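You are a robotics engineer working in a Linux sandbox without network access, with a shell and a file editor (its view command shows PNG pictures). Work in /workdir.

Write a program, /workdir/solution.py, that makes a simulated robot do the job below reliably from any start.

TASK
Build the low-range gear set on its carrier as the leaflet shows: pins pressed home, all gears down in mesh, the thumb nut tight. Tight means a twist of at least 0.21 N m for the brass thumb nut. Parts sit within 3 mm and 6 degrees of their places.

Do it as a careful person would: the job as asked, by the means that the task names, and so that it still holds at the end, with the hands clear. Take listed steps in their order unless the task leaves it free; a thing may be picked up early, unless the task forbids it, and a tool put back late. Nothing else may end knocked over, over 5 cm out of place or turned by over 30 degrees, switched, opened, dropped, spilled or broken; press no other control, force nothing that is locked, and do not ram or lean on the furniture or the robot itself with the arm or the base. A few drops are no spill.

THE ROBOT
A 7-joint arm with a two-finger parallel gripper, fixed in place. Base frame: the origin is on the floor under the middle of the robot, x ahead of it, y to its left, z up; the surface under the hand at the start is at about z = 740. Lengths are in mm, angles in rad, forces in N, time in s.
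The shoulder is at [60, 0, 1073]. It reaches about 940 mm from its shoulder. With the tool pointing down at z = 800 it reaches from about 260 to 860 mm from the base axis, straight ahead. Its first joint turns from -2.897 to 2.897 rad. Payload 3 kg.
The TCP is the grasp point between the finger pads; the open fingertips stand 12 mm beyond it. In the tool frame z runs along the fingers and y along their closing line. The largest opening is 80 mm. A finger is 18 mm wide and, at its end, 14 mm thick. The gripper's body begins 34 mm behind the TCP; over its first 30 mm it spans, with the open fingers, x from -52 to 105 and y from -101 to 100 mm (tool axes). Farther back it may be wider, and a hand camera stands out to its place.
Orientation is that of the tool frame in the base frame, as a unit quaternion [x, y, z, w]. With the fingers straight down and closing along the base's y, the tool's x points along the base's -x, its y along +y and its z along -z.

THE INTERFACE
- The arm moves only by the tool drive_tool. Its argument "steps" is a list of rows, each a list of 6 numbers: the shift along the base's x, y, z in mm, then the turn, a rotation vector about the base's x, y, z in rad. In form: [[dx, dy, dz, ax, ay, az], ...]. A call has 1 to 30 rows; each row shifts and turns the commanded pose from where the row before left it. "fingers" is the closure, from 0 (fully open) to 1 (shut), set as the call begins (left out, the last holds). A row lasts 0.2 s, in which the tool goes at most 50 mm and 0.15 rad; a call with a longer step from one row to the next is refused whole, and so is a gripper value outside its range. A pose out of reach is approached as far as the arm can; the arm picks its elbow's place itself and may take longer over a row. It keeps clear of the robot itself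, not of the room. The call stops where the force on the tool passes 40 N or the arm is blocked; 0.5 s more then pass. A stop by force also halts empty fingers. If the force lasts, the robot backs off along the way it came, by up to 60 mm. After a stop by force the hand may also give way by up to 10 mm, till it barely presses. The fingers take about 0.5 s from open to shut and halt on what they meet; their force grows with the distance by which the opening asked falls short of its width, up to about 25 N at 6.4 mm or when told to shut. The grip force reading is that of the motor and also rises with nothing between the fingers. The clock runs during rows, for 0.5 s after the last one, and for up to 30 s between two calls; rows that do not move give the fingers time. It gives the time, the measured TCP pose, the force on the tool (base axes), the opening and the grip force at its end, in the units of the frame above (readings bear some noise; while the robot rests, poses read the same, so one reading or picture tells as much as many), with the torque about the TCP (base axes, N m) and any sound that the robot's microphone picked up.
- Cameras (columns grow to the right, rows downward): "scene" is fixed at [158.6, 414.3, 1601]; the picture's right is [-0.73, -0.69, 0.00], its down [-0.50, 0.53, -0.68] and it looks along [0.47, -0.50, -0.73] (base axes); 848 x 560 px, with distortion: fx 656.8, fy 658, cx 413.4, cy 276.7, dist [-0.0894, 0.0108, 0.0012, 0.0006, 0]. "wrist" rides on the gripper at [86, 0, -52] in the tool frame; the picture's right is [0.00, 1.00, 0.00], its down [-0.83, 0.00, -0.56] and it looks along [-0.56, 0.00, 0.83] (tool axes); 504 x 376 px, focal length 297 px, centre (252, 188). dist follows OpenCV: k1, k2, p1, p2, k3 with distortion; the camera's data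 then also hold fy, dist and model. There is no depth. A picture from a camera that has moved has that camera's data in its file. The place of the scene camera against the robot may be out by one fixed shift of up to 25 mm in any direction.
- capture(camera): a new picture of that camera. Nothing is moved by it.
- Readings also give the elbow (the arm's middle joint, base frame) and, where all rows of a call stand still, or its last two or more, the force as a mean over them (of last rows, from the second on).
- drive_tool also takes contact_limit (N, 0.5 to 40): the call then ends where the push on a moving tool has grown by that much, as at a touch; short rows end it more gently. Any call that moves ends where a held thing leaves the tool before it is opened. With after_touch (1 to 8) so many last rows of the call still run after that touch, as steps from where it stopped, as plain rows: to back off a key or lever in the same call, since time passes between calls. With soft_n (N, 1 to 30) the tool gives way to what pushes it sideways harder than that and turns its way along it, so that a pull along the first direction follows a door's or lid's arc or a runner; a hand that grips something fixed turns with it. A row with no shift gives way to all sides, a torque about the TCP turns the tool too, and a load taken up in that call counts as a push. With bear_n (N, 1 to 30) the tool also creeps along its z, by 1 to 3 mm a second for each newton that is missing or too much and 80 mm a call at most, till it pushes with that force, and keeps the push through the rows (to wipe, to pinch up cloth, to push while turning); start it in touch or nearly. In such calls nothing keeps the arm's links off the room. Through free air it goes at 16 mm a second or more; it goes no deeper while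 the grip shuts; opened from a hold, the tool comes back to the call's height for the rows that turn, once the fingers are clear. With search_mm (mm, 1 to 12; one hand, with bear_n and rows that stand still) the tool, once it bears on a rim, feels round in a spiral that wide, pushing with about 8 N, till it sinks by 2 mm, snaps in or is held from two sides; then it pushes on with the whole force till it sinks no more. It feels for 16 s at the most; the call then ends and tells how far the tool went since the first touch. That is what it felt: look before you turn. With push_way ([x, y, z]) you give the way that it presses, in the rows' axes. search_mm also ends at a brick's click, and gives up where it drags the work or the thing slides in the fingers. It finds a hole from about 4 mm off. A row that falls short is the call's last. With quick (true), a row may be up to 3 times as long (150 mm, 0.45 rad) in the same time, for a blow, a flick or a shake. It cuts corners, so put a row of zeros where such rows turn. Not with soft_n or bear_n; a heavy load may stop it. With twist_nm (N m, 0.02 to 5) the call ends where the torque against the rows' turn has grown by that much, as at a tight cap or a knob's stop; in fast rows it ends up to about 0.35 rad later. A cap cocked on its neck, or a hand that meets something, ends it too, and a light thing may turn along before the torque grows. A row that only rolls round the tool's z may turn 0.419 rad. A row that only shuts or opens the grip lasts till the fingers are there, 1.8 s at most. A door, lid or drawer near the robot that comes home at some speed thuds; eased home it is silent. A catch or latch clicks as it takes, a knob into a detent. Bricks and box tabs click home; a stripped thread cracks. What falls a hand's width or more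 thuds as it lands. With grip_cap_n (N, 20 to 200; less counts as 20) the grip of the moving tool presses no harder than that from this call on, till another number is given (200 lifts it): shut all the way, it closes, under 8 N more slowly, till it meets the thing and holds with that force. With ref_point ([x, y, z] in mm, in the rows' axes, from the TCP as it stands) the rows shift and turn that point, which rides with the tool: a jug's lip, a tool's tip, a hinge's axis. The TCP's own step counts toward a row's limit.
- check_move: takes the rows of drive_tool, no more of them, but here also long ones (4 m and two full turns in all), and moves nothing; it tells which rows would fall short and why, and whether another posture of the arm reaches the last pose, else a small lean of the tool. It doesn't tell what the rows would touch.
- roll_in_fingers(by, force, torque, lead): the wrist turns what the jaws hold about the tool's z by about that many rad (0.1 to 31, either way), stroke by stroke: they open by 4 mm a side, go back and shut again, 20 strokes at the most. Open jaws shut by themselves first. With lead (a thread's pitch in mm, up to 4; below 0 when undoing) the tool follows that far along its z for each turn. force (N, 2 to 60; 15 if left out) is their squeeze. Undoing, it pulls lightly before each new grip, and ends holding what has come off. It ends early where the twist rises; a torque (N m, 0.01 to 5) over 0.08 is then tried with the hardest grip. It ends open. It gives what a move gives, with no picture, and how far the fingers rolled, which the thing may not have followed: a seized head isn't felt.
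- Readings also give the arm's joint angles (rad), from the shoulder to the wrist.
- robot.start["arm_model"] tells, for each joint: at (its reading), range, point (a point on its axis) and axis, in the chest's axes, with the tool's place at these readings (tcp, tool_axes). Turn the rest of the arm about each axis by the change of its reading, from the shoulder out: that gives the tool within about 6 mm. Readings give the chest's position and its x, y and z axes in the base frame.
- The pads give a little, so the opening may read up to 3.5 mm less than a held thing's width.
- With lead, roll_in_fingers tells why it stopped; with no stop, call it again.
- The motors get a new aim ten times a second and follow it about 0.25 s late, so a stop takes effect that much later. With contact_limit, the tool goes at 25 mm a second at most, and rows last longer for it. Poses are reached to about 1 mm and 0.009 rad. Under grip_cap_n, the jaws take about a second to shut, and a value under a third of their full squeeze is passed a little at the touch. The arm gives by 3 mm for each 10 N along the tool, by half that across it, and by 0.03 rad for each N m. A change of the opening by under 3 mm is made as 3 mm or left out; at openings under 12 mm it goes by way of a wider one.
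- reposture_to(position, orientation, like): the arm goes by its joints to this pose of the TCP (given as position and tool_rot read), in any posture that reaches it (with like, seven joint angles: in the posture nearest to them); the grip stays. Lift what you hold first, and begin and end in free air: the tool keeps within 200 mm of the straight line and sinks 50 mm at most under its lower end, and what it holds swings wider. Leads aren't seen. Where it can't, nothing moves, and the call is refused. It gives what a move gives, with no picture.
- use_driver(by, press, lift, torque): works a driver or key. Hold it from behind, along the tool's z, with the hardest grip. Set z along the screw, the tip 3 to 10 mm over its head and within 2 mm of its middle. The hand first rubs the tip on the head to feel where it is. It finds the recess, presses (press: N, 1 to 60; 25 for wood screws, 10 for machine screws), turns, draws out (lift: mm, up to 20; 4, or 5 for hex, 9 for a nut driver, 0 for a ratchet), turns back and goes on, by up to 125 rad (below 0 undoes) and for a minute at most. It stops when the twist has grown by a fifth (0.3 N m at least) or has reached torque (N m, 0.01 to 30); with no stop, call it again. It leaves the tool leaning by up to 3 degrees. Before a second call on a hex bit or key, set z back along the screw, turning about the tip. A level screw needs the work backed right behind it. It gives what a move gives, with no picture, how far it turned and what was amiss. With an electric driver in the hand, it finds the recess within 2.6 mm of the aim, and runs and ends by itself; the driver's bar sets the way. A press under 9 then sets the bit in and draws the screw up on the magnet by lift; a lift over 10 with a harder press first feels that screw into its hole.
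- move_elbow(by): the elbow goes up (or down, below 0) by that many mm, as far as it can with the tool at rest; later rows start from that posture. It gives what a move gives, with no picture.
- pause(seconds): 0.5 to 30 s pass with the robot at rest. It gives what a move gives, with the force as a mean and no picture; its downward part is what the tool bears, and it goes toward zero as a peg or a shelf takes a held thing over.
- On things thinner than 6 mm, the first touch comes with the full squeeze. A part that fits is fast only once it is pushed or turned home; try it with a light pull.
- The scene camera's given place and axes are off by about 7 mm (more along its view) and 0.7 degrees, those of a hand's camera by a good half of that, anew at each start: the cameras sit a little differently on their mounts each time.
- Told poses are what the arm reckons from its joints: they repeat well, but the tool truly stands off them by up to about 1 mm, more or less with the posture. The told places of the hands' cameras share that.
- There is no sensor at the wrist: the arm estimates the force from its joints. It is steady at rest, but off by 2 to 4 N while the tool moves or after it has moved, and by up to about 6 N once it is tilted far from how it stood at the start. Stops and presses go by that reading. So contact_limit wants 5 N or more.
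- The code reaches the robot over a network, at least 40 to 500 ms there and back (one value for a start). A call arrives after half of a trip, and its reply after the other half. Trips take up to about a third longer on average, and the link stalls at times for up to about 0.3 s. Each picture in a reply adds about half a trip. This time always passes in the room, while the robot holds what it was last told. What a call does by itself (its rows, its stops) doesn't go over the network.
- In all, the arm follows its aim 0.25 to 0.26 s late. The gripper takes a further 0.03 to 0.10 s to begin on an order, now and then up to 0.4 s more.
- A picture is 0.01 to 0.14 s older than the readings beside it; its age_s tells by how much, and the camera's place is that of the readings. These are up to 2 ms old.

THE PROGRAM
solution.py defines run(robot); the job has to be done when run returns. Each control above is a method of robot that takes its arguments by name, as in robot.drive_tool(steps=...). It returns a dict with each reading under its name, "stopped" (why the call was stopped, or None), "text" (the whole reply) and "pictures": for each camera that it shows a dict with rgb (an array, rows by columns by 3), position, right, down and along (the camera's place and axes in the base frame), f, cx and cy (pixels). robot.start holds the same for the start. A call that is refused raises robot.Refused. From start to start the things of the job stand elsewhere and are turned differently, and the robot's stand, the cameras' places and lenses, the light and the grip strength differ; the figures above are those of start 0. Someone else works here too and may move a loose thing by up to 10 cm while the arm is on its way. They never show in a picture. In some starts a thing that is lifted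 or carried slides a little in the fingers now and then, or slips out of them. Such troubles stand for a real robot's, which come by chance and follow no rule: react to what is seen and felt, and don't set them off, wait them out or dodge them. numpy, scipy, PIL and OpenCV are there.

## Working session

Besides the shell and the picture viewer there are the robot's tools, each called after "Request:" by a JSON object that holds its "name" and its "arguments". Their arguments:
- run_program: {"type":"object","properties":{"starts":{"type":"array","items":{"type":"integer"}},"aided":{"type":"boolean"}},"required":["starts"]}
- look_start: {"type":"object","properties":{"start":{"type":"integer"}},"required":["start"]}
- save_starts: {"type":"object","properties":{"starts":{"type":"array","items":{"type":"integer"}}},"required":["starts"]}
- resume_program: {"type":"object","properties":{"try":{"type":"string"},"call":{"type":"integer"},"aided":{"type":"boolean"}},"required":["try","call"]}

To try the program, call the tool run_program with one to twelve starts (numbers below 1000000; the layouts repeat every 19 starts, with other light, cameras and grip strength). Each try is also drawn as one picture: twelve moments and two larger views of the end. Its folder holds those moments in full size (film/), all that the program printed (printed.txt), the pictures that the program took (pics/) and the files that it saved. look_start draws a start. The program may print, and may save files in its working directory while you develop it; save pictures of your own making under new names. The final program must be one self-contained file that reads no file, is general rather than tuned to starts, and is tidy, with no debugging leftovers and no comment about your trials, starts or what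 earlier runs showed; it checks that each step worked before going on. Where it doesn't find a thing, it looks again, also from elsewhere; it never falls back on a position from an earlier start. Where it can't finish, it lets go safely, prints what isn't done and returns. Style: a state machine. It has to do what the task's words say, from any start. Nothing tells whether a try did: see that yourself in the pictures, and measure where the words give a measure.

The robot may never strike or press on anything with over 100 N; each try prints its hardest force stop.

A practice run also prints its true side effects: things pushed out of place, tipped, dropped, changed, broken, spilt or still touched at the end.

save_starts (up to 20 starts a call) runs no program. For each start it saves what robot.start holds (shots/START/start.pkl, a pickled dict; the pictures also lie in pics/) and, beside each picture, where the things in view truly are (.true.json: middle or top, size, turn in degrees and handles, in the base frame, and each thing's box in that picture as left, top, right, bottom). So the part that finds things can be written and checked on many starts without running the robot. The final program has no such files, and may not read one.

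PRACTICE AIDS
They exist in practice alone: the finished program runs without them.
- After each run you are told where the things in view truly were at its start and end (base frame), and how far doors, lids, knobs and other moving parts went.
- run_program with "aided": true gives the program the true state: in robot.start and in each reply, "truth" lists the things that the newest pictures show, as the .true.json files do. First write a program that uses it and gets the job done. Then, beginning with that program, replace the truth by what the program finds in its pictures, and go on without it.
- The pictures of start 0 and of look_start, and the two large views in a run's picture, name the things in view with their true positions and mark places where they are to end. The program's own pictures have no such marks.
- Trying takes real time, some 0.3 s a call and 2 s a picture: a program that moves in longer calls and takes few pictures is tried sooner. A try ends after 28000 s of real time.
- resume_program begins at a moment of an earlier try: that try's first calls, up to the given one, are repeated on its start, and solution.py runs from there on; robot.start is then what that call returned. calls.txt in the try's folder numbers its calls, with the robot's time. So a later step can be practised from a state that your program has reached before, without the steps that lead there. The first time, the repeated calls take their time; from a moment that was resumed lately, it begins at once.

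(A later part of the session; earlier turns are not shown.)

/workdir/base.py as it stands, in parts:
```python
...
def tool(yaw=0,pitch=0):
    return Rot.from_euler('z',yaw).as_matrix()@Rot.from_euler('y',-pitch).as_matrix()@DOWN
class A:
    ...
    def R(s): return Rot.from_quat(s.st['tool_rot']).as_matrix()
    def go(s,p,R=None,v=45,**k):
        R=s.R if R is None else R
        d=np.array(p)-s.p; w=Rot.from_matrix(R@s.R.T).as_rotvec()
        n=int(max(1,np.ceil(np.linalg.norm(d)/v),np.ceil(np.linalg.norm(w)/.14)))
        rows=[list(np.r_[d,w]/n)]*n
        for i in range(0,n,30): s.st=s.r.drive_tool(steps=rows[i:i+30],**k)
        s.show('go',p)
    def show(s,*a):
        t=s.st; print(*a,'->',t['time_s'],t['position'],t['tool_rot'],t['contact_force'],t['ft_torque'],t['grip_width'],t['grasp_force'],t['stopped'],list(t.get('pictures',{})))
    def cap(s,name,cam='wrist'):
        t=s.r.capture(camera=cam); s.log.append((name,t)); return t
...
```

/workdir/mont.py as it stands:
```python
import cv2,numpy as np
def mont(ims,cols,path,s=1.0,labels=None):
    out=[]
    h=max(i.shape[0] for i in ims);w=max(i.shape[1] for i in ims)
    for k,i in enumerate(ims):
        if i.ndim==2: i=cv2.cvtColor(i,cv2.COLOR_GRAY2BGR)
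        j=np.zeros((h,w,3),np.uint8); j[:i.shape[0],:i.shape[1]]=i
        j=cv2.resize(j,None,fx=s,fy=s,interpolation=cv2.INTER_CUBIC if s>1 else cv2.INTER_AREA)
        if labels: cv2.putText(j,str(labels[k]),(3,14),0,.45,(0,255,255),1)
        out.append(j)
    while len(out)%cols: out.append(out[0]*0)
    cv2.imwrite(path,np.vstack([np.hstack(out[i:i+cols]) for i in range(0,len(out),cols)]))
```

View /workdir/v/a.png

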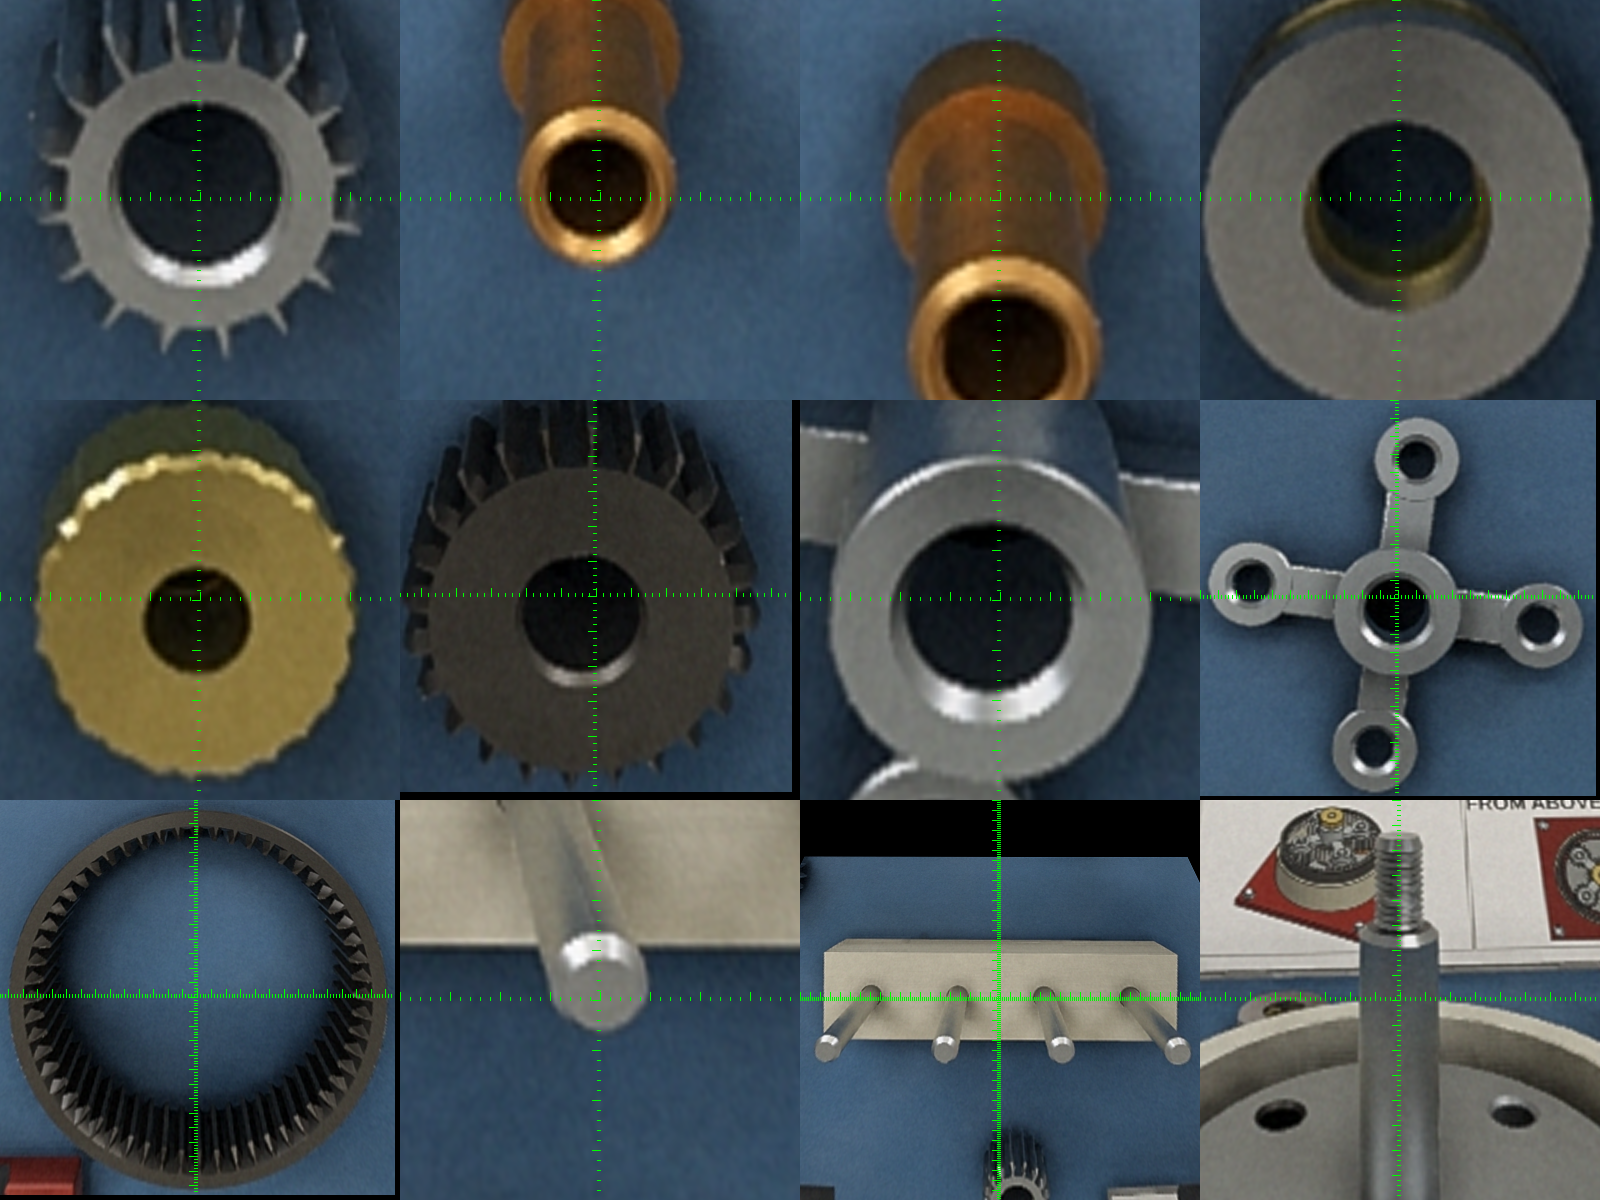

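```bash
cd /workdir; cat >> base.py <<'E'
    def rel(s,rows,tag='rel',**k):
        s.st=s.r.drive_tool(steps=[list(map(float,r))+[0.]*(6-len(r)) for r in rows],**k); s.show(tag,np.sum(rows,0),k)
        extra=[l for l in s.st['text'].split('\n') if l.split(':')[0] not in ('time_s','position','tool_rot','contact_force','ft_torque','grip_width','grasp_force','joint angles','elbow','chest position','chest axes',"joints allow a turn about the tool's z of")]
        if extra: print('   ',extra)
E
cat base.py > solution.py; cat >> solution.py <<'E'
def run(robot):
    a=A(robot)
    a.go([600,-330,900],tool(0))
    for i in range(3): a.rel([[0,0,0]])
    for i in range(6): a.rel([[.3,0,0]])
    for i in range(6): a.rel([[-.3,0,0]])
    for i in range(4): a.rel([[0,.5,0]])
    for i in range(4): a.rel([[0,0,-.5]])
    for i in range(3): a.rel([[0,0,-10]])
    for i in range(3): a.rel([[0,0,10]])
    for i in range(3): a.rel([[0,0,-1]]*10)
    for i in range(3): a.rel([[0,0,0,.003,0,0]])
    a.rel([[0,0,0]],fingers=.5);a.cap('f')
    a.rel([[0,0,0]],fingers=.75);a.cap('f')
    a.rel([[0,0,0]],fingers=1);a.cap('f')
    print(robot.check_move(steps=[[300,0,0,0,0,0]]))
    print(robot.check_move(steps=[[30,0,0,0,0,1]]))
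    t=robot.pause(seconds=.5); print(t['text'])
    pickle.dump(a.log,open('log.pkl','wb'))
E
```

```text
(no output)
```

Request:
{"name": "run_program", "arguments": {"starts": [0], "aided": true}}

```text
start 0: the program ran to its end; ended at 39 s after 45 calls; force stops 0; side effects: none; picture: runs/003_start0/film.png
truly, at the start (base frame, mm): bronze bush middle [613.0, -1.0, 756.0], turned -48.0 degrees; planet gear middle [551.0, -362.0, 750.0], turned -82.0 degrees; bronze bush middle [381.0, -489.0, 756.0], turned -157.0 degrees; planet gear middle [758.0, -387.0, 750.0], turned 75.0 degrees; bronze bush middle [700.0, -235.0, 756.0], turned -68.0 degrees; planet gear middle [517.0, -435.0, 750.0], turned -171.0 degrees; bronze bush middle [485.0, -271.0, 756.0], turned -154.0 degrees; planet gear middle [590.0, -524.0, 750.0], turned -164.0 degrees; thrust bearing middle [709.0, -84.0, 745.0], turned 118.0 degrees; sun gear middle [836.0, 193.0, 750.0], turned -79.0 degrees; ring gear middle [398.0, 2.0, 750.0], turned 122.0 degrees; carrier cross middle [599.0, 235.0, 752.0], turned 126.0 degrees; planet pin middle [654.0, -329.0, 770.0], turned -91.0 degrees; planet pin middle [653.0, -373.0, 770.0], turned -91.0 degrees; planet pin middle [652.0, -417.0, 770.0], turned -91.0 degrees; planet pin middle [652.0, -461.0, 770.0], turned -91.0 degrees
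truly, at the end (base frame, mm): bronze bush middle [613.0, -1.0, 756.0], turned -48.0 degrees; planet gear middle [551.0, -362.0, 750.0], turned -82.0 degrees; bronze bush middle [381.0, -489.0, 756.0], turned -157.0 degrees; planet gear middle [758.0, -387.0, 750.0], turned 75.0 degrees; bronze bush middle [700.0, -235.0, 756.0], turned -68.0 degrees; planet gear middle [517.0, -435.0, 750.0], turned -171.0 degrees; bronze bush middle [485.0, -271.0, 756.0], turned -154.0 degrees; planet gear middle [590.0, -524.0, 750.0], turned -164.0 degrees; thrust bearing middle [709.0, -84.0, 745.0], turned 118.0 degrees; sun gear middle [836.0, 193.0, 750.0], turned -79.0 degrees; ring gear middle [398.0, 2.0, 750.0], turned 122.0 degrees; carrier cross middle [599.0, 235.0, 752.0], turned 126.0 degrees; planet pin middle [654.0, -329.0, 770.0], turned -91.0 degrees; planet pin middle [653.0, -373.0, 770.0], turned -91.0 degrees; planet pin middle [652.0, -417.0, 770.0], turned -91.0 degrees; planet pin middle [652.0, -461.0, 770.0], turned -91.0 degrees
, 750.0], 'size': [36.0, 36.0, 20.0], 'yaw': -82.0, 'tilt': 0, 'foot_top_z': [740.0, 760.0]}, {'name': 'bronze bush', 'centre': [381.0, -489.0, 756.0], 'size': [22.0, 22.0, 32.0], 'yaw': -157.0, 'tilt': 0, 'foot_top_z': [740.0, 772.0]}, {'name': 'planet gear', 'centre': [758.0, -387.0, 750.0], 'size': [36.0, 36.0, 20.0], 'yaw': 75.0, 'tilt': 0, 'foot_top_z': [740.0, 760.0]}, {'name': 'bronze bush', 'centre': [700.0, -235.0, 756.0], 'size': [22.0, 22.0, 32.0], 'yaw': -68.0, 'tilt': 0, 'foot_top_z': [740.0, 772.0]}, {'name': 'planet gear', 'centre': [517.0, -435.0, 750.0], 'size': [36.0, 36.0, 20.0], 'yaw': -171.0, 'tilt': 0, 'foot_top_z': [740.0, 760.0]}, {'name': 'bronze bush', 'centre': [485.0, -271.0, 756.0], 'size': [22.0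, 22.0, 32.0], 'yaw': -154.0, 'tilt': 0, 'foot_top_z': [740.0, 772.0]}, {'name': 'planet gear', 'centre': [590.0, -524.0, 750.0], 'size': [36.0, 36.0, 20.0], 'yaw': -164.0, 'tilt': 0, 'foot_top_z': [740.0, 760.0]}, {'name': 'thrust bearing', 'centre': [709.0, -84.0, 745.0], 'size': [38.0, 38.0, 10.0], 'yaw': 118.0, 'tilt': 0, 'foot_top_z': [740.0, 750.0]}, {'name': 'sun gear', 'centre': [836.0, 193.0, 750.0], 'size': [52.0, 52.0, 20.0], 'yaw': -79.0, 'tilt': 0, 'foot_top_z': [740.0, 760.0]}, {'name': 'ring gear', 'centre': [398.0, 2.0, 750.0], 'size': [130.0, 130.0, 20.0], 'yaw': 122.0, 'tilt': 0, 'foot_top_z': [740.0, 760.0]}, {'name': 'carrier cross', 'centre': [599.0, 235.0, 752.0], 'size': [80.0, 80.0, 24.0], 'yaw': 126.0, 'tilt': 0, 'foot_top_z': [740.0, 764.0]}, {'name': 'planet pin', 'centre': [654.0, -329.0, 770.0], 'size': [10.0, 10.0, 53.0], 'yaw': -91.0, 'tilt': 0, 'foot_top_z': [744.0, 797.0]}, {'name': 'planet pin', 'centre': [653.0, -373.0, 770.0], 'size': [10.0, 10.0, 53.0], 'yaw': -91.0, 'tilt': 0, 'foot_top_z': [744.0, 797.0]}, {'name': 'planet pin', 'centre': [652.0, -417.0, 770.0], 'size': [10.0, 10.0, 53.0], 'yaw': -91.0, 'tilt': 0, 'foot_top_z': [744.0, 797.0]}, {'name': 'planet pin', 'centre': [652.0, -461.0, 770.0], 'size': [10.0, 10.0, 53.0], 'yaw': -91.0, 'tilt': 0, 'foot_top_z': [744.0, 797.0]}], 'pictures': {}}
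time_s: 39.0
position: [599.2, -328.4, 868.3]
tool_rot: [0.0, 1.0, 0.005, 0.0]
contact_force: [0.3, -0.7, -0.3]
mean force: [0.29, -0.73, -0.29]
ft_torque: [0.27, 0.0, -0.02]
grip_width: 0.0
grasp_force: 19.7
joint angles: [-0.778, 0.529, 0.244, 1.897, -0.169, 0.742, -0.44]
elbow: [237.2, -146.0, 1304.9]
chest position: [-0.2, 0.0, 1073.0]
chest axes: [[1.0, 0.0, 0.0], [0.0, 1.0, 0.0], [0.0, 0.0, 1.0]]
```

```bash
cd /workdir; cat $(ls -d runs/* | tail -1)/printed.txt | cut -c1-700 | head -42
```

```text
go [600, -330, 900] -> 2.6 [599.6, -329.6, 900.6] [0.001, 1.0, 0.001, -0.003] [-0.9, -0.7, 0.4] [0.15, -0.13, -0.08] 80.0 0.0 None []
rel [0 0 0] {} -> 3.3 [599.4, -330.2, 900.4] [0.0, 1.0, 0.001, -0.001] [-0.5, -0.1, 0.0] [0.13, -0.1, -0.05] 80.0 0.1 None []
    ['mean force: [-0.52, -0.14, -0.01]']
rel [0 0 0] {} -> 4.1 [599.5, -330.2, 900.5] [0.0, 1.0, 0.001, -0.001] [-0.6, -0.2, 0.0] [0.13, -0.11, -0.05] 80.0 0.0 None []
    ['mean force: [-0.54, -0.12, -0.02]']
rel [0 0 0] {} -> 4.8 [599.4, -330.2, 900.5] [0.0, 1.0, 0.001, -0.001] [-0.5, -0.1, 0.0] [0.12, -0.1, -0.03] 80.0 0.1 None []
    ['mean force: [-0.52, -0.12, -0.01]']
rel [0.3 0.  0. ] {} -> 5.6 [599.4, -330.2, 900.5] [0.0, 1.0, 0.001, -0.001] [-0.5, -0.1, 0.1] [0.12, -0.11, -0.03] 80.0 0.0 None []
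rel [0.3 0.  0. ] {} -> 6.3 [599.4, -330.2, 900.5] [0.0, 1.0, 0.001, -0.001] [-0.5, -0.1, 0.0] [0.15, -0.08, -0.04] 80.0 0.1 None []
rel [0.3 0.  0. ] {} -> 7.1 [599.4, -330.2, 900.5] [0.0, 1.0, 0.001, -0.001] [-0.5, -0.1, 0.0] [0.13, -0.1, -0.05] 80.0 0.0 None []
rel [0.3 0.  0. ] {} -> 7.9 [601.0, -330.2, 900.3] [0.0, 1.0, 0.001, -0.001] [-0.7, 0.4, -0.8] [0.06, -0.11, -0.03] 80.0 0.1 None []
rel [0.3 0.  0. ] {} -> 8.6 [600.9, -330.3, 900.4] [0.0, 1.0, 0.001, -0.001] [-0.6, 0.4, -0.9] [0.07, -0.1, -0.03] 80.0 0.0 None []
rel [0.3 0.  0. ] {} -> 9.4 [600.9, -330.3, 900.4] [0.0, 1.0, 0.001, -0.001] [-0.6, 0.4, -0.9] [0.07, -0.07, -0.02] 80.0 0.0 None []
rel [-0.3  0.   0. ] {} -> 10.1 [600.9, -330.3, 900.4] [0.0, 1.0, 0.001, -0.001] [-0.7, 0.4, -0.8] [0.07, -0.09, -0.03] 80.0 0.0 None []
rel [-0.3  0.   0. ] {} -> 10.9 [600.9, -330.3, 900.4] [0.0, 1.0, 0.001, -0.001] [-0.7, 0.4, -0.9] [0.07, -0.09, -0.02] 80.0 0.2 None []
rel [-0.3  0.   0. ] {} -> 11.7 [600.9, -330.3, 900.4] [0.0, 1.0, 0.001, -0.001] [-0.7, 0.4, -0.9] [0.06, -0.1, -0.02] 80.0 0.2 None []
rel [-0.3  0.   0. ] {} -> 12.4 [600.1, -330.2, 900.3] [0.0, 1.0, 0.001, -0.001] [0.3, -0.4, -1.3] [0.13, -0.04, -0.01] 80.0 0.0 None []
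rel [-0.3  0.   0. ] {} -> 13.2 [600.1, -330.1, 900.2] [0.0, 1.0, 0.001, -0.001] [0.3, -0.4, -1.3] [0.14, -0.04, -0.01] 80.0 0.1 None []
rel [-0.3  0.   0. ] {} -> 13.9 [600.1, -330.1, 900.3] [0.0, 1.0, 0.001, -0.001] [0.3, -0.4, -1.3] [0.13, -0.02, -0.03] 80.0 0.0 None []
rel [0.  0.5 0. ] {} -> 14.7 [599.2, -329.5, 900.4] [0.0, 1.0, 0.001, -0.001] [0.4, 0.2, -0.9] [0.12, -0.05, -0.01] 80.0 0.1 None []
rel [0.  0.5 0. ] {} -> 15.4 [599.3, -329.5, 900.4] [0.0, 1.0, 0.001, -0.001] [0.4, 0.1, -0.9] [0.13, -0.06, -0.03] 80.0 0.1 None []
rel [0.  0.5 0. ] {} -> 16.2 [599.3, -329.5, 900.4] [0.0, 1.0, 0.001, -0.001] [0.5, 0.1, -1.0] [0.12, -0.07, -0.01] 80.0 0.0 None []
rel [0.  0.5 0. ] {} -> 16.9 [599.4, -327.9, 900.2] [0.0, 1.0, 0.001, -0.001] [-0.3, -0.5, 0.4] [0.17, -0.11, -0.01] 80.0 0.1 None []
rel [ 0.   0.  -0.5] {} -> 17.7 [599.4, -328.0, 900.3] [0.0, 1.0, 0.001, -0.001] [-0.3, -0.4, 0.5] [0.16, -0.11, -0.01] 80.0 0.1 None []
rel [ 0.   0.  -0.5] {} -> 18.5 [599.4, -328.1, 899.1] [0.0, 1.0, 0.001, -0.001] [-0.8, 0.1, 0.7] [0.11, -0.16, 0.0] 80.0 0.1 None []
rel [ 0.   0.  -0.5] {} -> 19.2 [599.4, -328.1, 899.2] [0.0, 1.0, 0.001, -0.001] [-0.8, 0.1, 0.6] [0.11, -0.15, 0.01] 80.0 0.1 None []
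rel [ 0.   0.  -0.5] {} -> 20.0 [599.3, -327.9, 898.1] [0.0, 1.0, 0.001, -0.001] [-0.3, 0.1, 1.1] [0.14, -0.1, 0.03] 80.0 0.1 None []
rel [  0   0 -10] {} -> 20.7 [599.6, -328.1, 888.5] [0.0, 1.0, 0.001, -0.001] [0.3, -1.7, 0.1] [0.24, 0.01, 0.04] 80.0 0.1 None []
rel [  0   0 -10] {} -> 21.5 [599.7, -327.8, 878.7] [0.0, 1.0, 0.001, -0.001] [0.1, -0.3, -0.8] [0.16, -0.08, -0.08] 80.0 0.1 None []
rel [  0   0 -10] {} -> 22.4 [599.6, -328.0, 867.6] [0.0, 1.0, 0.001, -0.001] [0.7, 0.2, 0.7] [0.11, 0.04, -0.02] 80.0 0.0 None []
rel [ 0  0 10] {} -> 23.2 [598.7, -328.4, 877.9] [0.001, 1.0, 0.001, -0.001] [0.3, 0.6, 0.2] [0.0, 0.06, -0.11] 80.0 0.1 None []
rel [ 0  0 10] {} -> 23.9 [598.9, -328.2, 887.9] [0.0, 1.0, 0.001, -0.001] [-0.5, 0.0, -0.6] [0.07, -0.01, 0.09] 80.0 0.1 None []
rel [ 0  0 10] {} -> 24.7 [598.9, -328.1, 897.7] [0.0, 1.0, 0.001, -0.001] [0.8, 0.6, -0.4] [0.05, 0.17, -0.05] 80.0 0.1 None []
rel [  0   0 -10] {} -> 27.2 [599.4, -328.0, 888.0] [0.0, 1.0, 0.001, -0.001] [-1.1, 0.1, 0.5] [0.22, -0.04, -0.03] 80.0 0.1 None []
rel [  0   0 -10] {} -> 29.8 [599.5, -328.0, 878.6] [0.0, 1.0, 0.001, -0.001] [0.2, -0.1, 0.7] [0.22, -0.02, -0.04] 80.0 0.1 None []
rel [  0   0 -10] {} -> 32.4 [599.5, -328.2, 867.9] [0.0, 1.0, 0.001, -0.001] [-0.2, 0.3, 0.0] [0.19, -0.05, 0.04] 80.0 0.1 None []
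rel [0.    0.    0.    0.003 0.    0.   ] {} -> 33.1 [599.5, -328.2, 868.1] [0.0, 1.0, 0.001, -0.001] [-0.3, 0.3, -0.1] [0.19, -0.08, 0.04] 80.0 0.1 None []
rel [0.    0.    0.    0.003 0.    0.   ] {} -> 33.9 [599.5, -328.2, 868.2] [0.0, 1.0, 0.001, -0.001] [-0.2, 0.3, 0.0] [0.19, -0.07, 0.04] 80.0 0.1 None []
rel [0.    0.    0.    0.003 0.    0.   ] {} -> 34.6 [599.3, -328.2, 868.1] [0.0, 1.0, 0.005, -0.001] [0.0, -0.5, -0.4] [0.28, -0.03, -0.03] 80.0 0.2 None []
rel [0 0 0] {'fingers': 0.5} -> 35.6 [599.2, -328.4, 868.3] [0.0, 1.0, 0.005, 0.0] [0.3, -0.7, -0.3] [0.28, 0.01, -0.03] 39.9 0.1 None []
    ['mean force: [0.27, -0.75, -0.27]']
rel [0 0 0] {'fingers': 0.75} -> 36.6 [599.2, -328.4, 868.3] [0.0, 1.0, 0.005, 0.0] [0.3, -0.8, -0.3] [0.26, 0.0, -0.03] 19.9 0.1 None []
```

```bash
cd /workdir; cat >> base.py <<'E'
    def fine(s,p,R):
        s.go(p,R)
        for i in range(4):
            d=np.array(p)-s.p; w=Rot.from_matrix(R@s.R.T).as_rotvec()
            if np.linalg.norm(d[:2])<.35 and abs(d[2])<.8 and np.linalg.norm(w)<.006: break
            s.st=s.r.drive_tool(steps=[list(np.r_[d,w]*.8)])
        s.show('fine',i)
    def tr(s,name,cam='wrist'):
        t=s.cap(name,cam); print('TRUTH',[(x['name'],x['centre'],x['yaw'],x['tilt'],x['foot_top_z']) for x in t['truth'] if np.hypot(*(np.array(x['centre'][:2])-s.p[:2]))<25])
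E
cat base.py > solution.py; cat >> solution.py <<'E'
def run(robot):
    a=A(robot)
    C=np.array([559.86,-130.65])
    pins=[(653.6,-329),(653,-373),(652.4,-417),(651.8,-461)]
    for k,yaw in enumerate(np.radians([45,-45,-135,135])):
        H=C-40*np.array([np.cos(yaw+.004),np.sin(yaw+.004)])
        p=pins[k]
        a.go([*p,890],tool(0),fingers=.6); a.fine([*p,825],tool(0)); a.tr('above')
        a.fine([*p,791],tool(0)); a.tr('at'); a.rel([[0,0,0]],fingers=1); a.tr('grip')
        a.rel([[0,0,10]]*3+[[0,0,35]]*2); a.tr('lift')
        a.go([*H,890],tool(yaw)); a.fine([*H,833],tool(yaw)); a.tr('over')
        if k==0:
            for i in range(12):
                a.rel([[0,0,-2]])
                if a.st['contact_force'][2]>28 or a.st['stopped']: break
        elif k==1:
            a.rel([[0,0,-2]]*12,contact_limit=8); a.rel([[0,0,0]]*10,bear_n=28)
        elif k==2:
            a.rel([[2,1,0]]); a.rel([[0,0,-2]]*12,contact_limit=6); a.rel([[0,0,0]]*3,bear_n=20,search_mm=4)
        else:
            a.rel([[0,0,-2]]*15,contact_limit=30)
        a.tr('in'); a.rel([[0,0,0]],fingers=.7); a.tr('open'); a.rel([[0,0,30]]);  a.rel([[0,0,0]],fingers=1); a.rel([[0,0,-3]]*12,contact_limit=8); a.rel([[0,0,0]]*8,bear_n=30); a.tr('press'); a.rel([[0,0,30]]*2)
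    pickle.dump(a.log,open('log.pkl','wb'))
    print(' '*3000)
E
cat > last.sh <<'E'
ls -d /workdir/runs/* | tail -1
E
```

```text
(no output)
```

Request:
{"name": "run_program", "arguments": {"starts": [0], "aided": true}}

```text
start 0: the program ran to its end; ended at 137 s after 133 calls; force stops 0; side effects: none; picture: runs/004_start0/film.png
truly, at the start (base frame, mm): bronze bush middle [613.0, -1.0, 756.0], turned -48.0 degrees; planet gear middle [551.0, -362.0, 750.0], turned -82.0 degrees; bronze bush middle [381.0, -489.0, 756.0], turned -157.0 degrees; planet gear middle [758.0, -387.0, 750.0], turned 75.0 degrees; bronze bush middle [700.0, -235.0, 756.0], turned -68.0 degrees; planet gear middle [517.0, -435.0, 750.0], turned -171.0 degrees; bronze bush middle [485.0, -271.0, 756.0], turned -154.0 degrees; planet gear middle [590.0, -524.0, 750.0], turned -164.0 degrees; thrust bearing middle [709.0, -84.0, 745.0], turned 118.0 degrees; sun gear middle [836.0, 193.0, 750.0], turned -79.0 degrees; ring gear middle [398.0, 2.0, 750.0], turned 122.0 degrees; carrier cross middle [599.0, 235.0, 752.0], turned 126.0 degrees; planet pin middle [654.0, -329.0, 770.0], turned -91.0 degrees; planet pin middle [653.0, -373.0, 770.0], turned -91.0 degrees; planet pin middle [652.0, -417.0, 770.0], turned -91.0 degrees; planet pin middle [652.0, -461.0, 770.0], turned -91.0 degrees
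truly, at the end (base frame, mm): bronze bush middle [613.0, -1.0, 756.0], turned -48.0 degrees; planet gear middle [551.0, -362.0, 750.0], turned -82.0 degrees; bronze bush middle [381.0, -489.0, 756.0], turned -157.0 degrees; bronze bush middle [700.0, -235.0, 756.0], turned -68.0 degrees; planet gear middle [517.0, -435.0, 750.0], turned -171.0 degrees; bronze bush middle [485.0, -271.0, 756.0], turned -154.0 degrees; planet gear middle [590.0, -524.0, 750.0], turned -164.0 degrees; thrust bearing middle [709.0, -84.0, 745.0], turned 118.0 degrees; sun gear middle [836.0, 193.0, 750.0], turned -79.0 degrees; ring gear middle [398.0, 2.0, 750.0], turned 122.0 degrees; carrier cross middle [599.0, 235.0, 752.0], turned 126.0 degrees; planet pin middle [532.0, -158.0, 796.0], turned -46.0 degrees; planet pin middle [532.0, -102.0, 796.0], turned -136.0 degrees; planet pin middle [588.0, -102.0, 796.0], turned 137.0 degrees; planet pin middle [588.0, -158.0, 796.0], turned 45.0 degrees; brass thumb nut middle [601.0, 117.0, 748.0], turned -175.0 degrees
```

```bash
cd /workdir; cat $(sh last.sh)/printed.txt | grep -v '^go\|mean force.*]..$' | sed 's/ None \[\]//' | cut -c1-330; python3 -c "
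from mont import *; import pickle
L=pickle.load(open('$(sh last.sh)/log.pkl','rb'))
I=[t['pictures']['wrist']['rgb'][...,::-1] for n,t in L]
mont(I[:8]+I[20:21],3,'v/a.png',1.)
"
```

```text
fine 3 -> 7.6 [653.7, -329.0, 824.9] [0.001, 1.0, 0.001, -0.001] [0.2, -0.3, -0.1] [0.13, -0.02, 0.07] 32.3 0.0
TRUTH [('planet pin', [654.0, -329.0, 770.0], -91.0, 0, [744.0, 797.0])]
fine 3 -> 11.6 [653.5, -329.1, 790.7] [-0.002, 1.0, -0.002, -0.001] [-0.4, 0.0, -0.9] [0.11, 0.0, 0.05] 32.3 0.1
TRUTH [('planet pin', [654.0, -329.0, 770.0], -91.0, 0, [744.0, 797.0])]
rel [0 0 0] {'fingers': 1} -> 12.7 [653.7, -328.8, 790.6] [0.001, 1.0, 0.0, 0.001] [0.5, -0.3, -1.1] [0.1, -0.02, 0.1] 9.0 24.7
TRUTH [('planet pin', [654.0, -329.0, 771.0], -91.0, 0, [744.0, 797.0])]
rel [  0   0 100] {} -> 14.3 [653.4, -328.7, 891.1] [0.001, 1.0, 0.0, 0.0] [-0.9, 0.2, -0.2] [0.02, -0.17, -0.04] 9.0 24.9
TRUTH [('planet pin', [654.0, -329.0, 872.0], -91.0, 0, [845.0, 898.0])]
fine 3 -> 20.5 [532.2, -159.5, 832.3] [-0.384, 0.924, 0.003, 0.001] [0.0, -0.5, 0.2] [0.05, -0.02, 0.01] 9.0 25.0
TRUTH [('planet pin', [532.0, -160.0, 812.0], -45.0, 1, [785.0, 838.0])]
rel [ 0  0 -2] {} -> 21.4 [532.3, -159.5, 830.5] [-0.383, 0.924, 0.003, 0.001] [-0.2, -0.7, -0.1] [0.08, -0.03, 0.03] 9.0 25.0
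rel [ 0  0 -2] {} -> 22.1 [532.1, -159.4, 828.2] [-0.383, 0.924, 0.003, 0.001] [-1.3, -0.1, 0.4] [0.04, -0.16, 0.02] 9.0 25.0
rel [ 0  0 -2] {} -> 22.9 [532.1, -159.6, 826.7] [-0.383, 0.924, 0.003, 0.001] [-0.9, 0.7, 0.6] [-0.01, -0.11, 0.05] 9.0 25.0
rel [ 0  0 -2] {} -> 23.6 [532.2, -159.3, 825.0] [-0.383, 0.924, 0.004, 0.001] [-1.9, 1.0, 3.3] [0.1, -0.14, 0.12] 9.0 24.7
rel [ 0  0 -2] {} -> 24.4 [532.2, -158.6, 824.5] [-0.384, 0.923, 0.004, 0.001] [-2.0, 1.8, 5.7] [0.13, -0.1, 0.15] 9.0 24.4
rel [ 0  0 -2] {} -> 25.1 [532.1, -158.7, 819.9] [-0.384, 0.923, 0.005, 0.001] [-2.5, 2.5, -1.1] [0.14, -0.13, 0.16] 9.0 25.4
rel [ 0  0 -2] {} -> 25.9 [532.2, -158.8, 818.7] [-0.384, 0.923, 0.004, 0.001] [-0.8, 1.2, 0.8] [0.05, -0.04, 0.13] 9.0 25.0
rel [ 0  0 -2] {} -> 26.6 [532.5, -158.7, 817.9] [-0.384, 0.923, 0.005, 0.0] [-2.5, 2.6, 3.1] [0.13, 0.0, 0.06] 9.2 24.8
rel [ 0  0 -2] {} -> 27.4 [532.4, -158.7, 817.8] [-0.384, 0.923, 0.004, 0.0] [-2.8, 1.8, 7.3] [0.11, 0.0, 0.06] 9.2 24.8
rel [ 0  0 -2] {} -> 28.1 [532.7, -158.6, 817.7] [-0.384, 0.924, 0.003, 0.001] [-3.2, 3.1, 12.4] [0.15, 0.04, 0.07] 9.2 25.2
rel [ 0  0 -2] {} -> 28.9 [531.7, -158.3, 815.6] [-0.384, 0.924, 0.003, 0.002] [-4.4, 4.5, 13.3] [0.08, 0.0, 0.04] 9.2 25.1
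    ['heard: snap']
rel [ 0  0 -2] {} -> 29.7 [531.8, -158.3, 815.5] [-0.384, 0.924, 0.002, 0.001] [-8.4, 4.4, 20.6] [0.12, 0.07, 0.04] 9.2 24.6
TRUTH [('planet pin', [532.0, -158.0, 796.0], -46.0, 1, [770.0, 823.0])]
rel [0 0 0] {'fingers': 0.7} -> 31.6 [531.5, -158.0, 815.6] [-0.383, 0.924, 0.003, 0.001] [0.0, 0.1, 1.1] [0.05, -0.05, 0.04] 24.1 0.0
TRUTH [('planet pin', [532.0, -158.0, 796.0], -46.0, 0, [770.0, 823.0])]
rel [ 0  0 30] {} -> 32.6 [531.8, -158.8, 838.4] [-0.383, 0.924, 0.003, 0.001] [0.8, -0.4, 0.2] [0.23, 0.06, -0.04] 24.1 0.1
rel [0 0 0] {'fingers': 1} -> 33.5 [531.8, -158.9, 838.4] [-0.383, 0.924, 0.003, 0.001] [0.8, -0.7, 0.3] [0.24, 0.04, -0.05] 0.0 18.5
rel [  0   0 -36] {'contact_limit': 8} -> 34.8 [532.2, -159.4, 834.5] [-0.383, 0.924, 0.003, 0.001] [0.5, -0.4, 1.3] [0.23, 0.11, 0.0] 0.0 18.6 stopped in row 3: the force on the tool changed by as much as was asked; the commanded pose now lies on the row's line, as far along as the tool got []
    ["stopped in row 3: the force on the tool changed by as much as was asked; the commanded pose now lies on the row's line, as far along as the tool got"]
rel [0 0 0] {'bear_n': 30} -> 36.9 [532.4, -159.5, 834.4] [-0.383, 0.924, 0.002, 0.001] [-9.9, 2.8, 31.2] [0.32, 0.32, 0.03] 0.0 18.7
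TRUTH [('planet pin', [532.0, -158.0, 796.0], -46.0, 0, [770.0, 823.0])]
rel [ 0  0 60] {} -> 38.0 [531.6, -159.5, 882.5] [-0.383, 0.924, 0.003, 0.001] [-0.3, 0.3, -1.3] [0.03, -0.19, -0.01] 0.0 19.0
fine 1 -> 41.6 [653.2, -373.0, 824.3] [0.0, 1.0, -0.002, 0.0] [-0.5, 0.3, -0.2] [0.1, -0.06, -0.04] 31.9 0.0
TRUTH [('planet pin', [653.0, -373.0, 770.0], -91.0, 0, [744.0, 797.0])]
fine 1 -> 43.4 [653.1, -373.0, 790.7] [0.0, 1.0, -0.002, 0.0] [0.4, 0.3, 1.2] [0.03, 0.02, -0.02] 31.9 0.0
TRUTH [('planet pin', [653.0, -373.0, 770.0], -91.0, 0, [744.0, 797.0])]
rel [0 0 0] {'fingers': 1} -> 44.5 [653.0, -373.1, 790.8] [0.0, 1.0, -0.002, 0.0] [0.4, 0.2, 1.2] [0.05, 0.01, -0.02] 9.0 24.7
TRUTH [('planet pin', [653.0, -373.0, 770.0], -91.0, 0, [744.0, 797.0])]
rel [  0   0 100] {} -> 46.1 [652.9, -373.2, 890.6] [0.001, 1.0, -0.002, 0.0] [-1.3, 0.8, -1.4] [0.13, -0.19, 0.03] 9.0 24.6
TRUTH [('planet pin', [653.0, -373.0, 870.0], -91.0, 0, [844.0, 897.0])]
fine 3 -> 52.5 [531.2, -102.1, 833.0] [0.384, 0.924, 0.0, 0.001] [0.2, -0.7, 0.1] [0.11, -0.13, -0.12] 9.0 25.4
TRUTH [('planet pin', [531.0, -101.0, 812.0], -136.0, 0, [786.0, 839.0])]
rel [  0   0 -24] {'contact_limit': 8} -> 55.2 [531.7, -102.7, 818.3] [0.384, 0.924, 0.0, 0.001] [-0.5, 0.0, 2.1] [-0.02, -0.18, 0.03] 9.0 24.3 stopped in row 10: the force on the tool changed by as much as was asked; the commanded pose now lies on the row's line, as far along as the tool got []
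    ["stopped in row 10: the force on the tool changed by as much as was asked; the commanded pose now lies on the row's line, as far along as the tool got"]
rel [0 0 0] {'bear_n': 28} -> 57.7 [532.5, -103.2, 815.3] [0.384, 0.923, 0.0, 0.006] [-6.6, 2.3, 28.4] [-0.05, 0.02, 0.02] 9.2 24.5
    ['mean force: [-5.2, 1.7, 24.3]', 'heard: snap']
TRUTH [('planet pin', [532.0, -102.0, 796.0], -136.0, 1, [770.0, 823.0])]
rel [0 0 0] {'fingers': 0.7} -> 59.6 [531.9, -102.7, 815.5] [0.384, 0.923, 0.0, 0.006] [0.9, 0.6, 0.1] [-0.07, -0.05, 0.07] 24.4 0.1
TRUTH [('planet pin', [532.0, -102.0, 796.0], -136.0, 0, [770.0, 823.0])]
rel [ 0  0 30] {} -> 60.6 [531.3, -102.6, 833.8] [0.384, 0.924, -0.002, 0.0] [-1.7, -0.1, -1.0] [0.15, -0.32, 0.02] 24.4 0.1
rel [0 0 0] {'fingers': 1} -> 61.5 [531.4, -102.5, 834.5] [0.384, 0.924, -0.002, 0.0] [-2.3, 0.1, 1.7] [0.11, -0.22, 0.16] 0.0 18.3
rel [  0   0 -36] {'contact_limit': 8} -> 62.6 [531.4, -102.4, 834.5] [0.383, 0.924, -0.001, -0.001] [-0.7, 0.7, -0.8] [0.06, -0.07, 0.18] 0.0 18.0 stopped in row 3: the force on the tool changed by as much as was asked; the commanded pose now lies on the row's line, as far along as the tool got []
    ["stopped in row 3: the force on the tool changed by as much as was asked; the commanded pose now lies on the row's line, as far along as the tool got"]
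rel [0 0 0] {'bear_n': 30} -> 64.8 [531.7, -102.4, 834.4] [0.384, 0.924, -0.001, 0.001] [-11.3, 3.2, 31.1] [0.13, 0.11, 0.15] 0.0 18.3
TRUTH [('planet pin', [532.0, -102.0, 796.0], -136.0, 0, [770.0, 823.0])]
rel [ 0  0 60] {} -> 65.8 [530.9, -102.7, 881.3] [0.384, 0.924, -0.002, 0.0] [-0.1, -1.0, -0.8] [0.09, -0.02, 0.09] 0.0 18.0
fine 3 -> 72.1 [652.2, -417.4, 825.0] [-0.002, 1.0, 0.0, -0.001] [-0.2, 0.0, -0.1] [0.15, 0.0, 0.03] 31.9 0.1
TRUTH [('planet pin', [652.0, -417.0, 770.0], -91.0, 0, [744.0, 797.0])]
fine 0 -> 73.1 [652.3, -416.8, 790.7] [0.0, 1.0, 0.001, 0.001] [-1.1, 0.0, 0.2] [0.11, -0.07, -0.03] 31.9 0.1
TRUTH [('planet pin', [652.0, -417.0, 770.0], -91.0, 0, [744.0, 797.0])]
rel [0 0 0] {'fingers': 1} -> 74.2 [652.2, -416.8, 790.7] [0.0, 1.0, 0.001, 0.001] [-0.9, -0.1, 0.1] [0.15, -0.03, -0.04] 9.0 25.1
TRUTH [('planet pin', [652.0, -417.0, 770.0], -91.0, 0, [744.0, 797.0])]
rel [  0   0 100] {} -> 75.8 [652.1, -416.1, 891.0] [0.0, 1.0, 0.002, 0.001] [0.2, 0.7, -1.1] [0.05, 0.01, -0.02] 9.0 24.4
TRUTH [('planet pin', [652.0, -416.0, 870.0], -91.0, 0, [844.0, 897.0])]
fine 3 -> 84.2 [588.1, -101.7, 833.2] [0.924, 0.384, -0.001, -0.002] [0.1, 0.1, -0.5] [-0.03, -0.08, 0.03] 9.0 25.0
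TRUTH [('planet pin', [589.0, -101.0, 812.0], 134.0, 0, [786.0, 839.0])]
rel [2 1 0] {} -> 85.1 [590.0, -101.2, 832.9] [0.924, 0.384, -0.001, -0.002] [-1.1, -0.2, -0.1] [-0.02, -0.23, 0.08] 9.0 24.9
rel [  0   0 -24] {'contact_limit': 6} -> 86.7 [590.1, -101.8, 827.4] [0.924, 0.384, 0.0, -0.001] [0.6, -0.3, 1.2] [0.05, 0.1, 0.05] 9.0 25.6 stopped in row 5: the force on the tool changed by as much as was asked; the commanded pose now lies on the row's line, as far along as the tool got []
    ["stopped in row 5: the force on the tool changed by as much as was asked; the commanded pose now lies on the row's line, as far along as the tool got"]
rel [0 0 0] {'bear_n': 20, 'search_mm': 4} -> 99.0 [587.2, -102.6, 815.4] [0.924, 0.382, 0.004, 0.002] [1.6, -0.2, 1.4] [-0.08, 0.19, 0.07] 9.2 24.3 stopped in row 3: it sank and bears again, or is held from two sides; the commanded pose is now the measured one []
    ['mean force: [-0.22, 0.65, 7.49]', 'the tool went since the first touch: [-3.1, -0.8, -11.8]', 'heard: snap', 'stopped in row 3: it sank and bears again, or is held from two sides; the commanded pose is now the measured one']
TRUTH [('planet pin', [588.0, -102.0, 796.0], 138.0, 0, [770.0, 823.0])]
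rel [0 0 0] {'fingers': 0.7} -> 100.0 [587.2, -102.6, 815.3] [0.924, 0.382, 0.003, 0.001] [0.8, 0.5, 0.3] [-0.09, 0.07, 0.08] 24.1 0.2
TRUTH [('planet pin', [588.0, -102.0, 796.0], 138.0, 0, [770.0, 823.0])]
rel [ 0  0 30] {} -> 100.8 [587.2, -103.0, 845.2] [0.924, 0.383, 0.004, 0.002] [0.4, 1.4, 0.5] [-0.01, 0.07, 0.0] 24.1 0.0
rel [0 0 0] {'fingers': 1} -> 101.8 [587.4, -103.0, 845.2] [0.924, 0.383, 0.004, 0.002] [0.5, 1.4, 0.7] [-0.02, 0.07, 0.0] 0.0 18.6
rel [  0   0 -36] {'contact_limit': 8} -> 103.6 [587.4, -102.6, 834.4] [0.924, 0.382, 0.003, 0.001] [0.4, -0.5, 1.7] [0.22, 0.12, 0.06] 0.0 18.3 stopped in row 6: the force on the tool changed by as much as was asked; the commanded pose now lies on the row's line, as far along as the tool got []
    ["stopped in row 6: the force on the tool changed by as much as was asked; the commanded pose now lies on the row's line, as far along as the tool got"]
rel [0 0 0] {'bear_n': 30} -> 105.7 [587.7, -102.9, 834.3] [0.924, 0.383, 0.005, 0.002] [-10.3, 1.6, 31.7] [0.3, 0.28, 0.11] 0.0 19.3
TRUTH [('planet pin', [588.0, -102.0, 796.0], 137.0, 0, [770.0, 823.0])]
rel [ 0  0 60] {} -> 106.8 [587.2, -102.8, 881.6] [0.924, 0.383, 0.004, 0.002] [0.0, 0.6, -0.7] [-0.02, 0.0, 0.04] 0.0 18.7
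fine 3 -> 114.8 [651.6, -461.8, 825.4] [-0.004, 1.0, 0.0, 0.0] [0.6, 1.0, -0.4] [-0.04, -0.08, -0.02] 31.9 0.1
TRUTH [('planet pin', [652.0, -461.0, 770.0], -91.0, 0, [744.0, 797.0])]
fine 1 -> 116.6 [651.8, -460.8, 791.4] [0.001, 1.0, 0.0, 0.0] [0.6, 0.5, -0.4] [0.0, -0.15, 0.02] 31.9 0.0
TRUTH [('planet pin', [652.0, -461.0, 770.0], -91.0, 0, [744.0, 797.0])]
rel [0 0 0] {'fingers': 1} -> 117.7 [651.8, -460.8, 791.4] [0.001, 1.0, 0.0, 0.0] [0.6, 0.4, -0.4] [-0.04, -0.16, 0.01] 9.0 25.1
TRUTH [('planet pin', [652.0, -461.0, 770.0], -91.0, 0, [744.0, 797.0])]
rel [  0   0 100] {} -> 119.3 [651.4, -461.2, 890.3] [0.001, 1.0, 0.0, 0.0] [0.1, 1.0, -1.2] [0.02, 0.06, 0.08] 9.0 25.0
TRUTH [('planet pin', [651.0, -461.0, 869.0], -91.0, 0, [843.0, 896.0])]
fine 1 -> 125.1 [588.1, -159.0, 832.9] [0.925, -0.381, 0.0, -0.001] [-0.4, -0.5, -0.3] [0.18, -0.05, 0.1] 9.0 25.1
TRUTH [('planet pin', [589.0, -160.0, 812.0], 45.0, 0, [785.0, 838.0])]
rel [  0   0 -30] {'contact_limit': 30} -> 129.1 [587.6, -158.3, 815.3] [0.925, -0.38, 0.0, 0.0] [-5.3, 2.2, 4.2] [0.02, -0.18, 0.11] 9.2 25.2 stopped in row 15: the force on the tool changed by as much as was asked; the commanded pose now lies on the row's line, as far along as the tool got []
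    ['heard: snap', "stopped in row 15: the force on the tool changed by as much as was asked; the commanded pose now lies on the row's line, as far along as the tool got"]
TRUTH [('planet pin', [588.0, -158.0, 796.0], 45.0, 0, [770.0, 823.0])]
rel [0 0 0] {'fingers': 0.7} -> 130.4 [587.6, -158.2, 815.2] [0.925, -0.38, 0.0, 0.0] [0.2, 0.5, 0.2] [0.08, -0.1, 0.1] 24.1 0.0
TRUTH [('planet pin', [588.0, -158.0, 796.0], 45.0, 0, [770.0, 823.0])]
rel [ 0  0 30] {} -> 131.4 [588.0, -158.2, 844.7] [0.925, -0.38, 0.001, 0.0] [0.5, 0.3, 0.4] [-0.03, 0.02, -0.15] 24.1 0.0
rel [0 0 0] {'fingers': 1} -> 132.3 [588.1, -158.1, 844.8] [0.925, -0.38, 0.001, 0.0] [0.5, 0.1, 0.4] [-0.02, 0.05, -0.13] 0.0 18.7
rel [  0   0 -36] {'contact_limit': 8} -> 134.0 [588.3, -158.7, 834.1] [0.925, -0.38, 0.0, -0.001] [-0.7, 1.5, 0.9] [-0.22, 0.0, -0.01] 0.0 17.9 stopped in row 5: the force on the tool changed by as much as was asked; the commanded pose now lies on the row's line, as far along as the tool got []
    ["stopped in row 5: the force on the tool changed by as much as was asked; the commanded pose now lies on the row's line, as far along as the tool got"]
rel [0 0 0] {'bear_n': 30} -> 136.1 [588.5, -158.7, 834.0] [0.925, -0.38, 0.003, 0.0] [-11.2, 5.0, 30.0] [-0.16, 0.12, -0.03] 0.0 18.4
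TRUTH [('planet pin', [588.0, -158.0, 796.0], 45.0, 0, [770.0, 823.0])]
rel [ 0  0 60] {} -> 137.2 [588.2, -158.7, 882.1] [0.925, -0.38, 0.001, 0.0] [0.3, -0.9, 0.5] [0.2, -0.07, -0.12] 0.0 18.8
                                                                                                                                                                                                                                                                                                                                          
```

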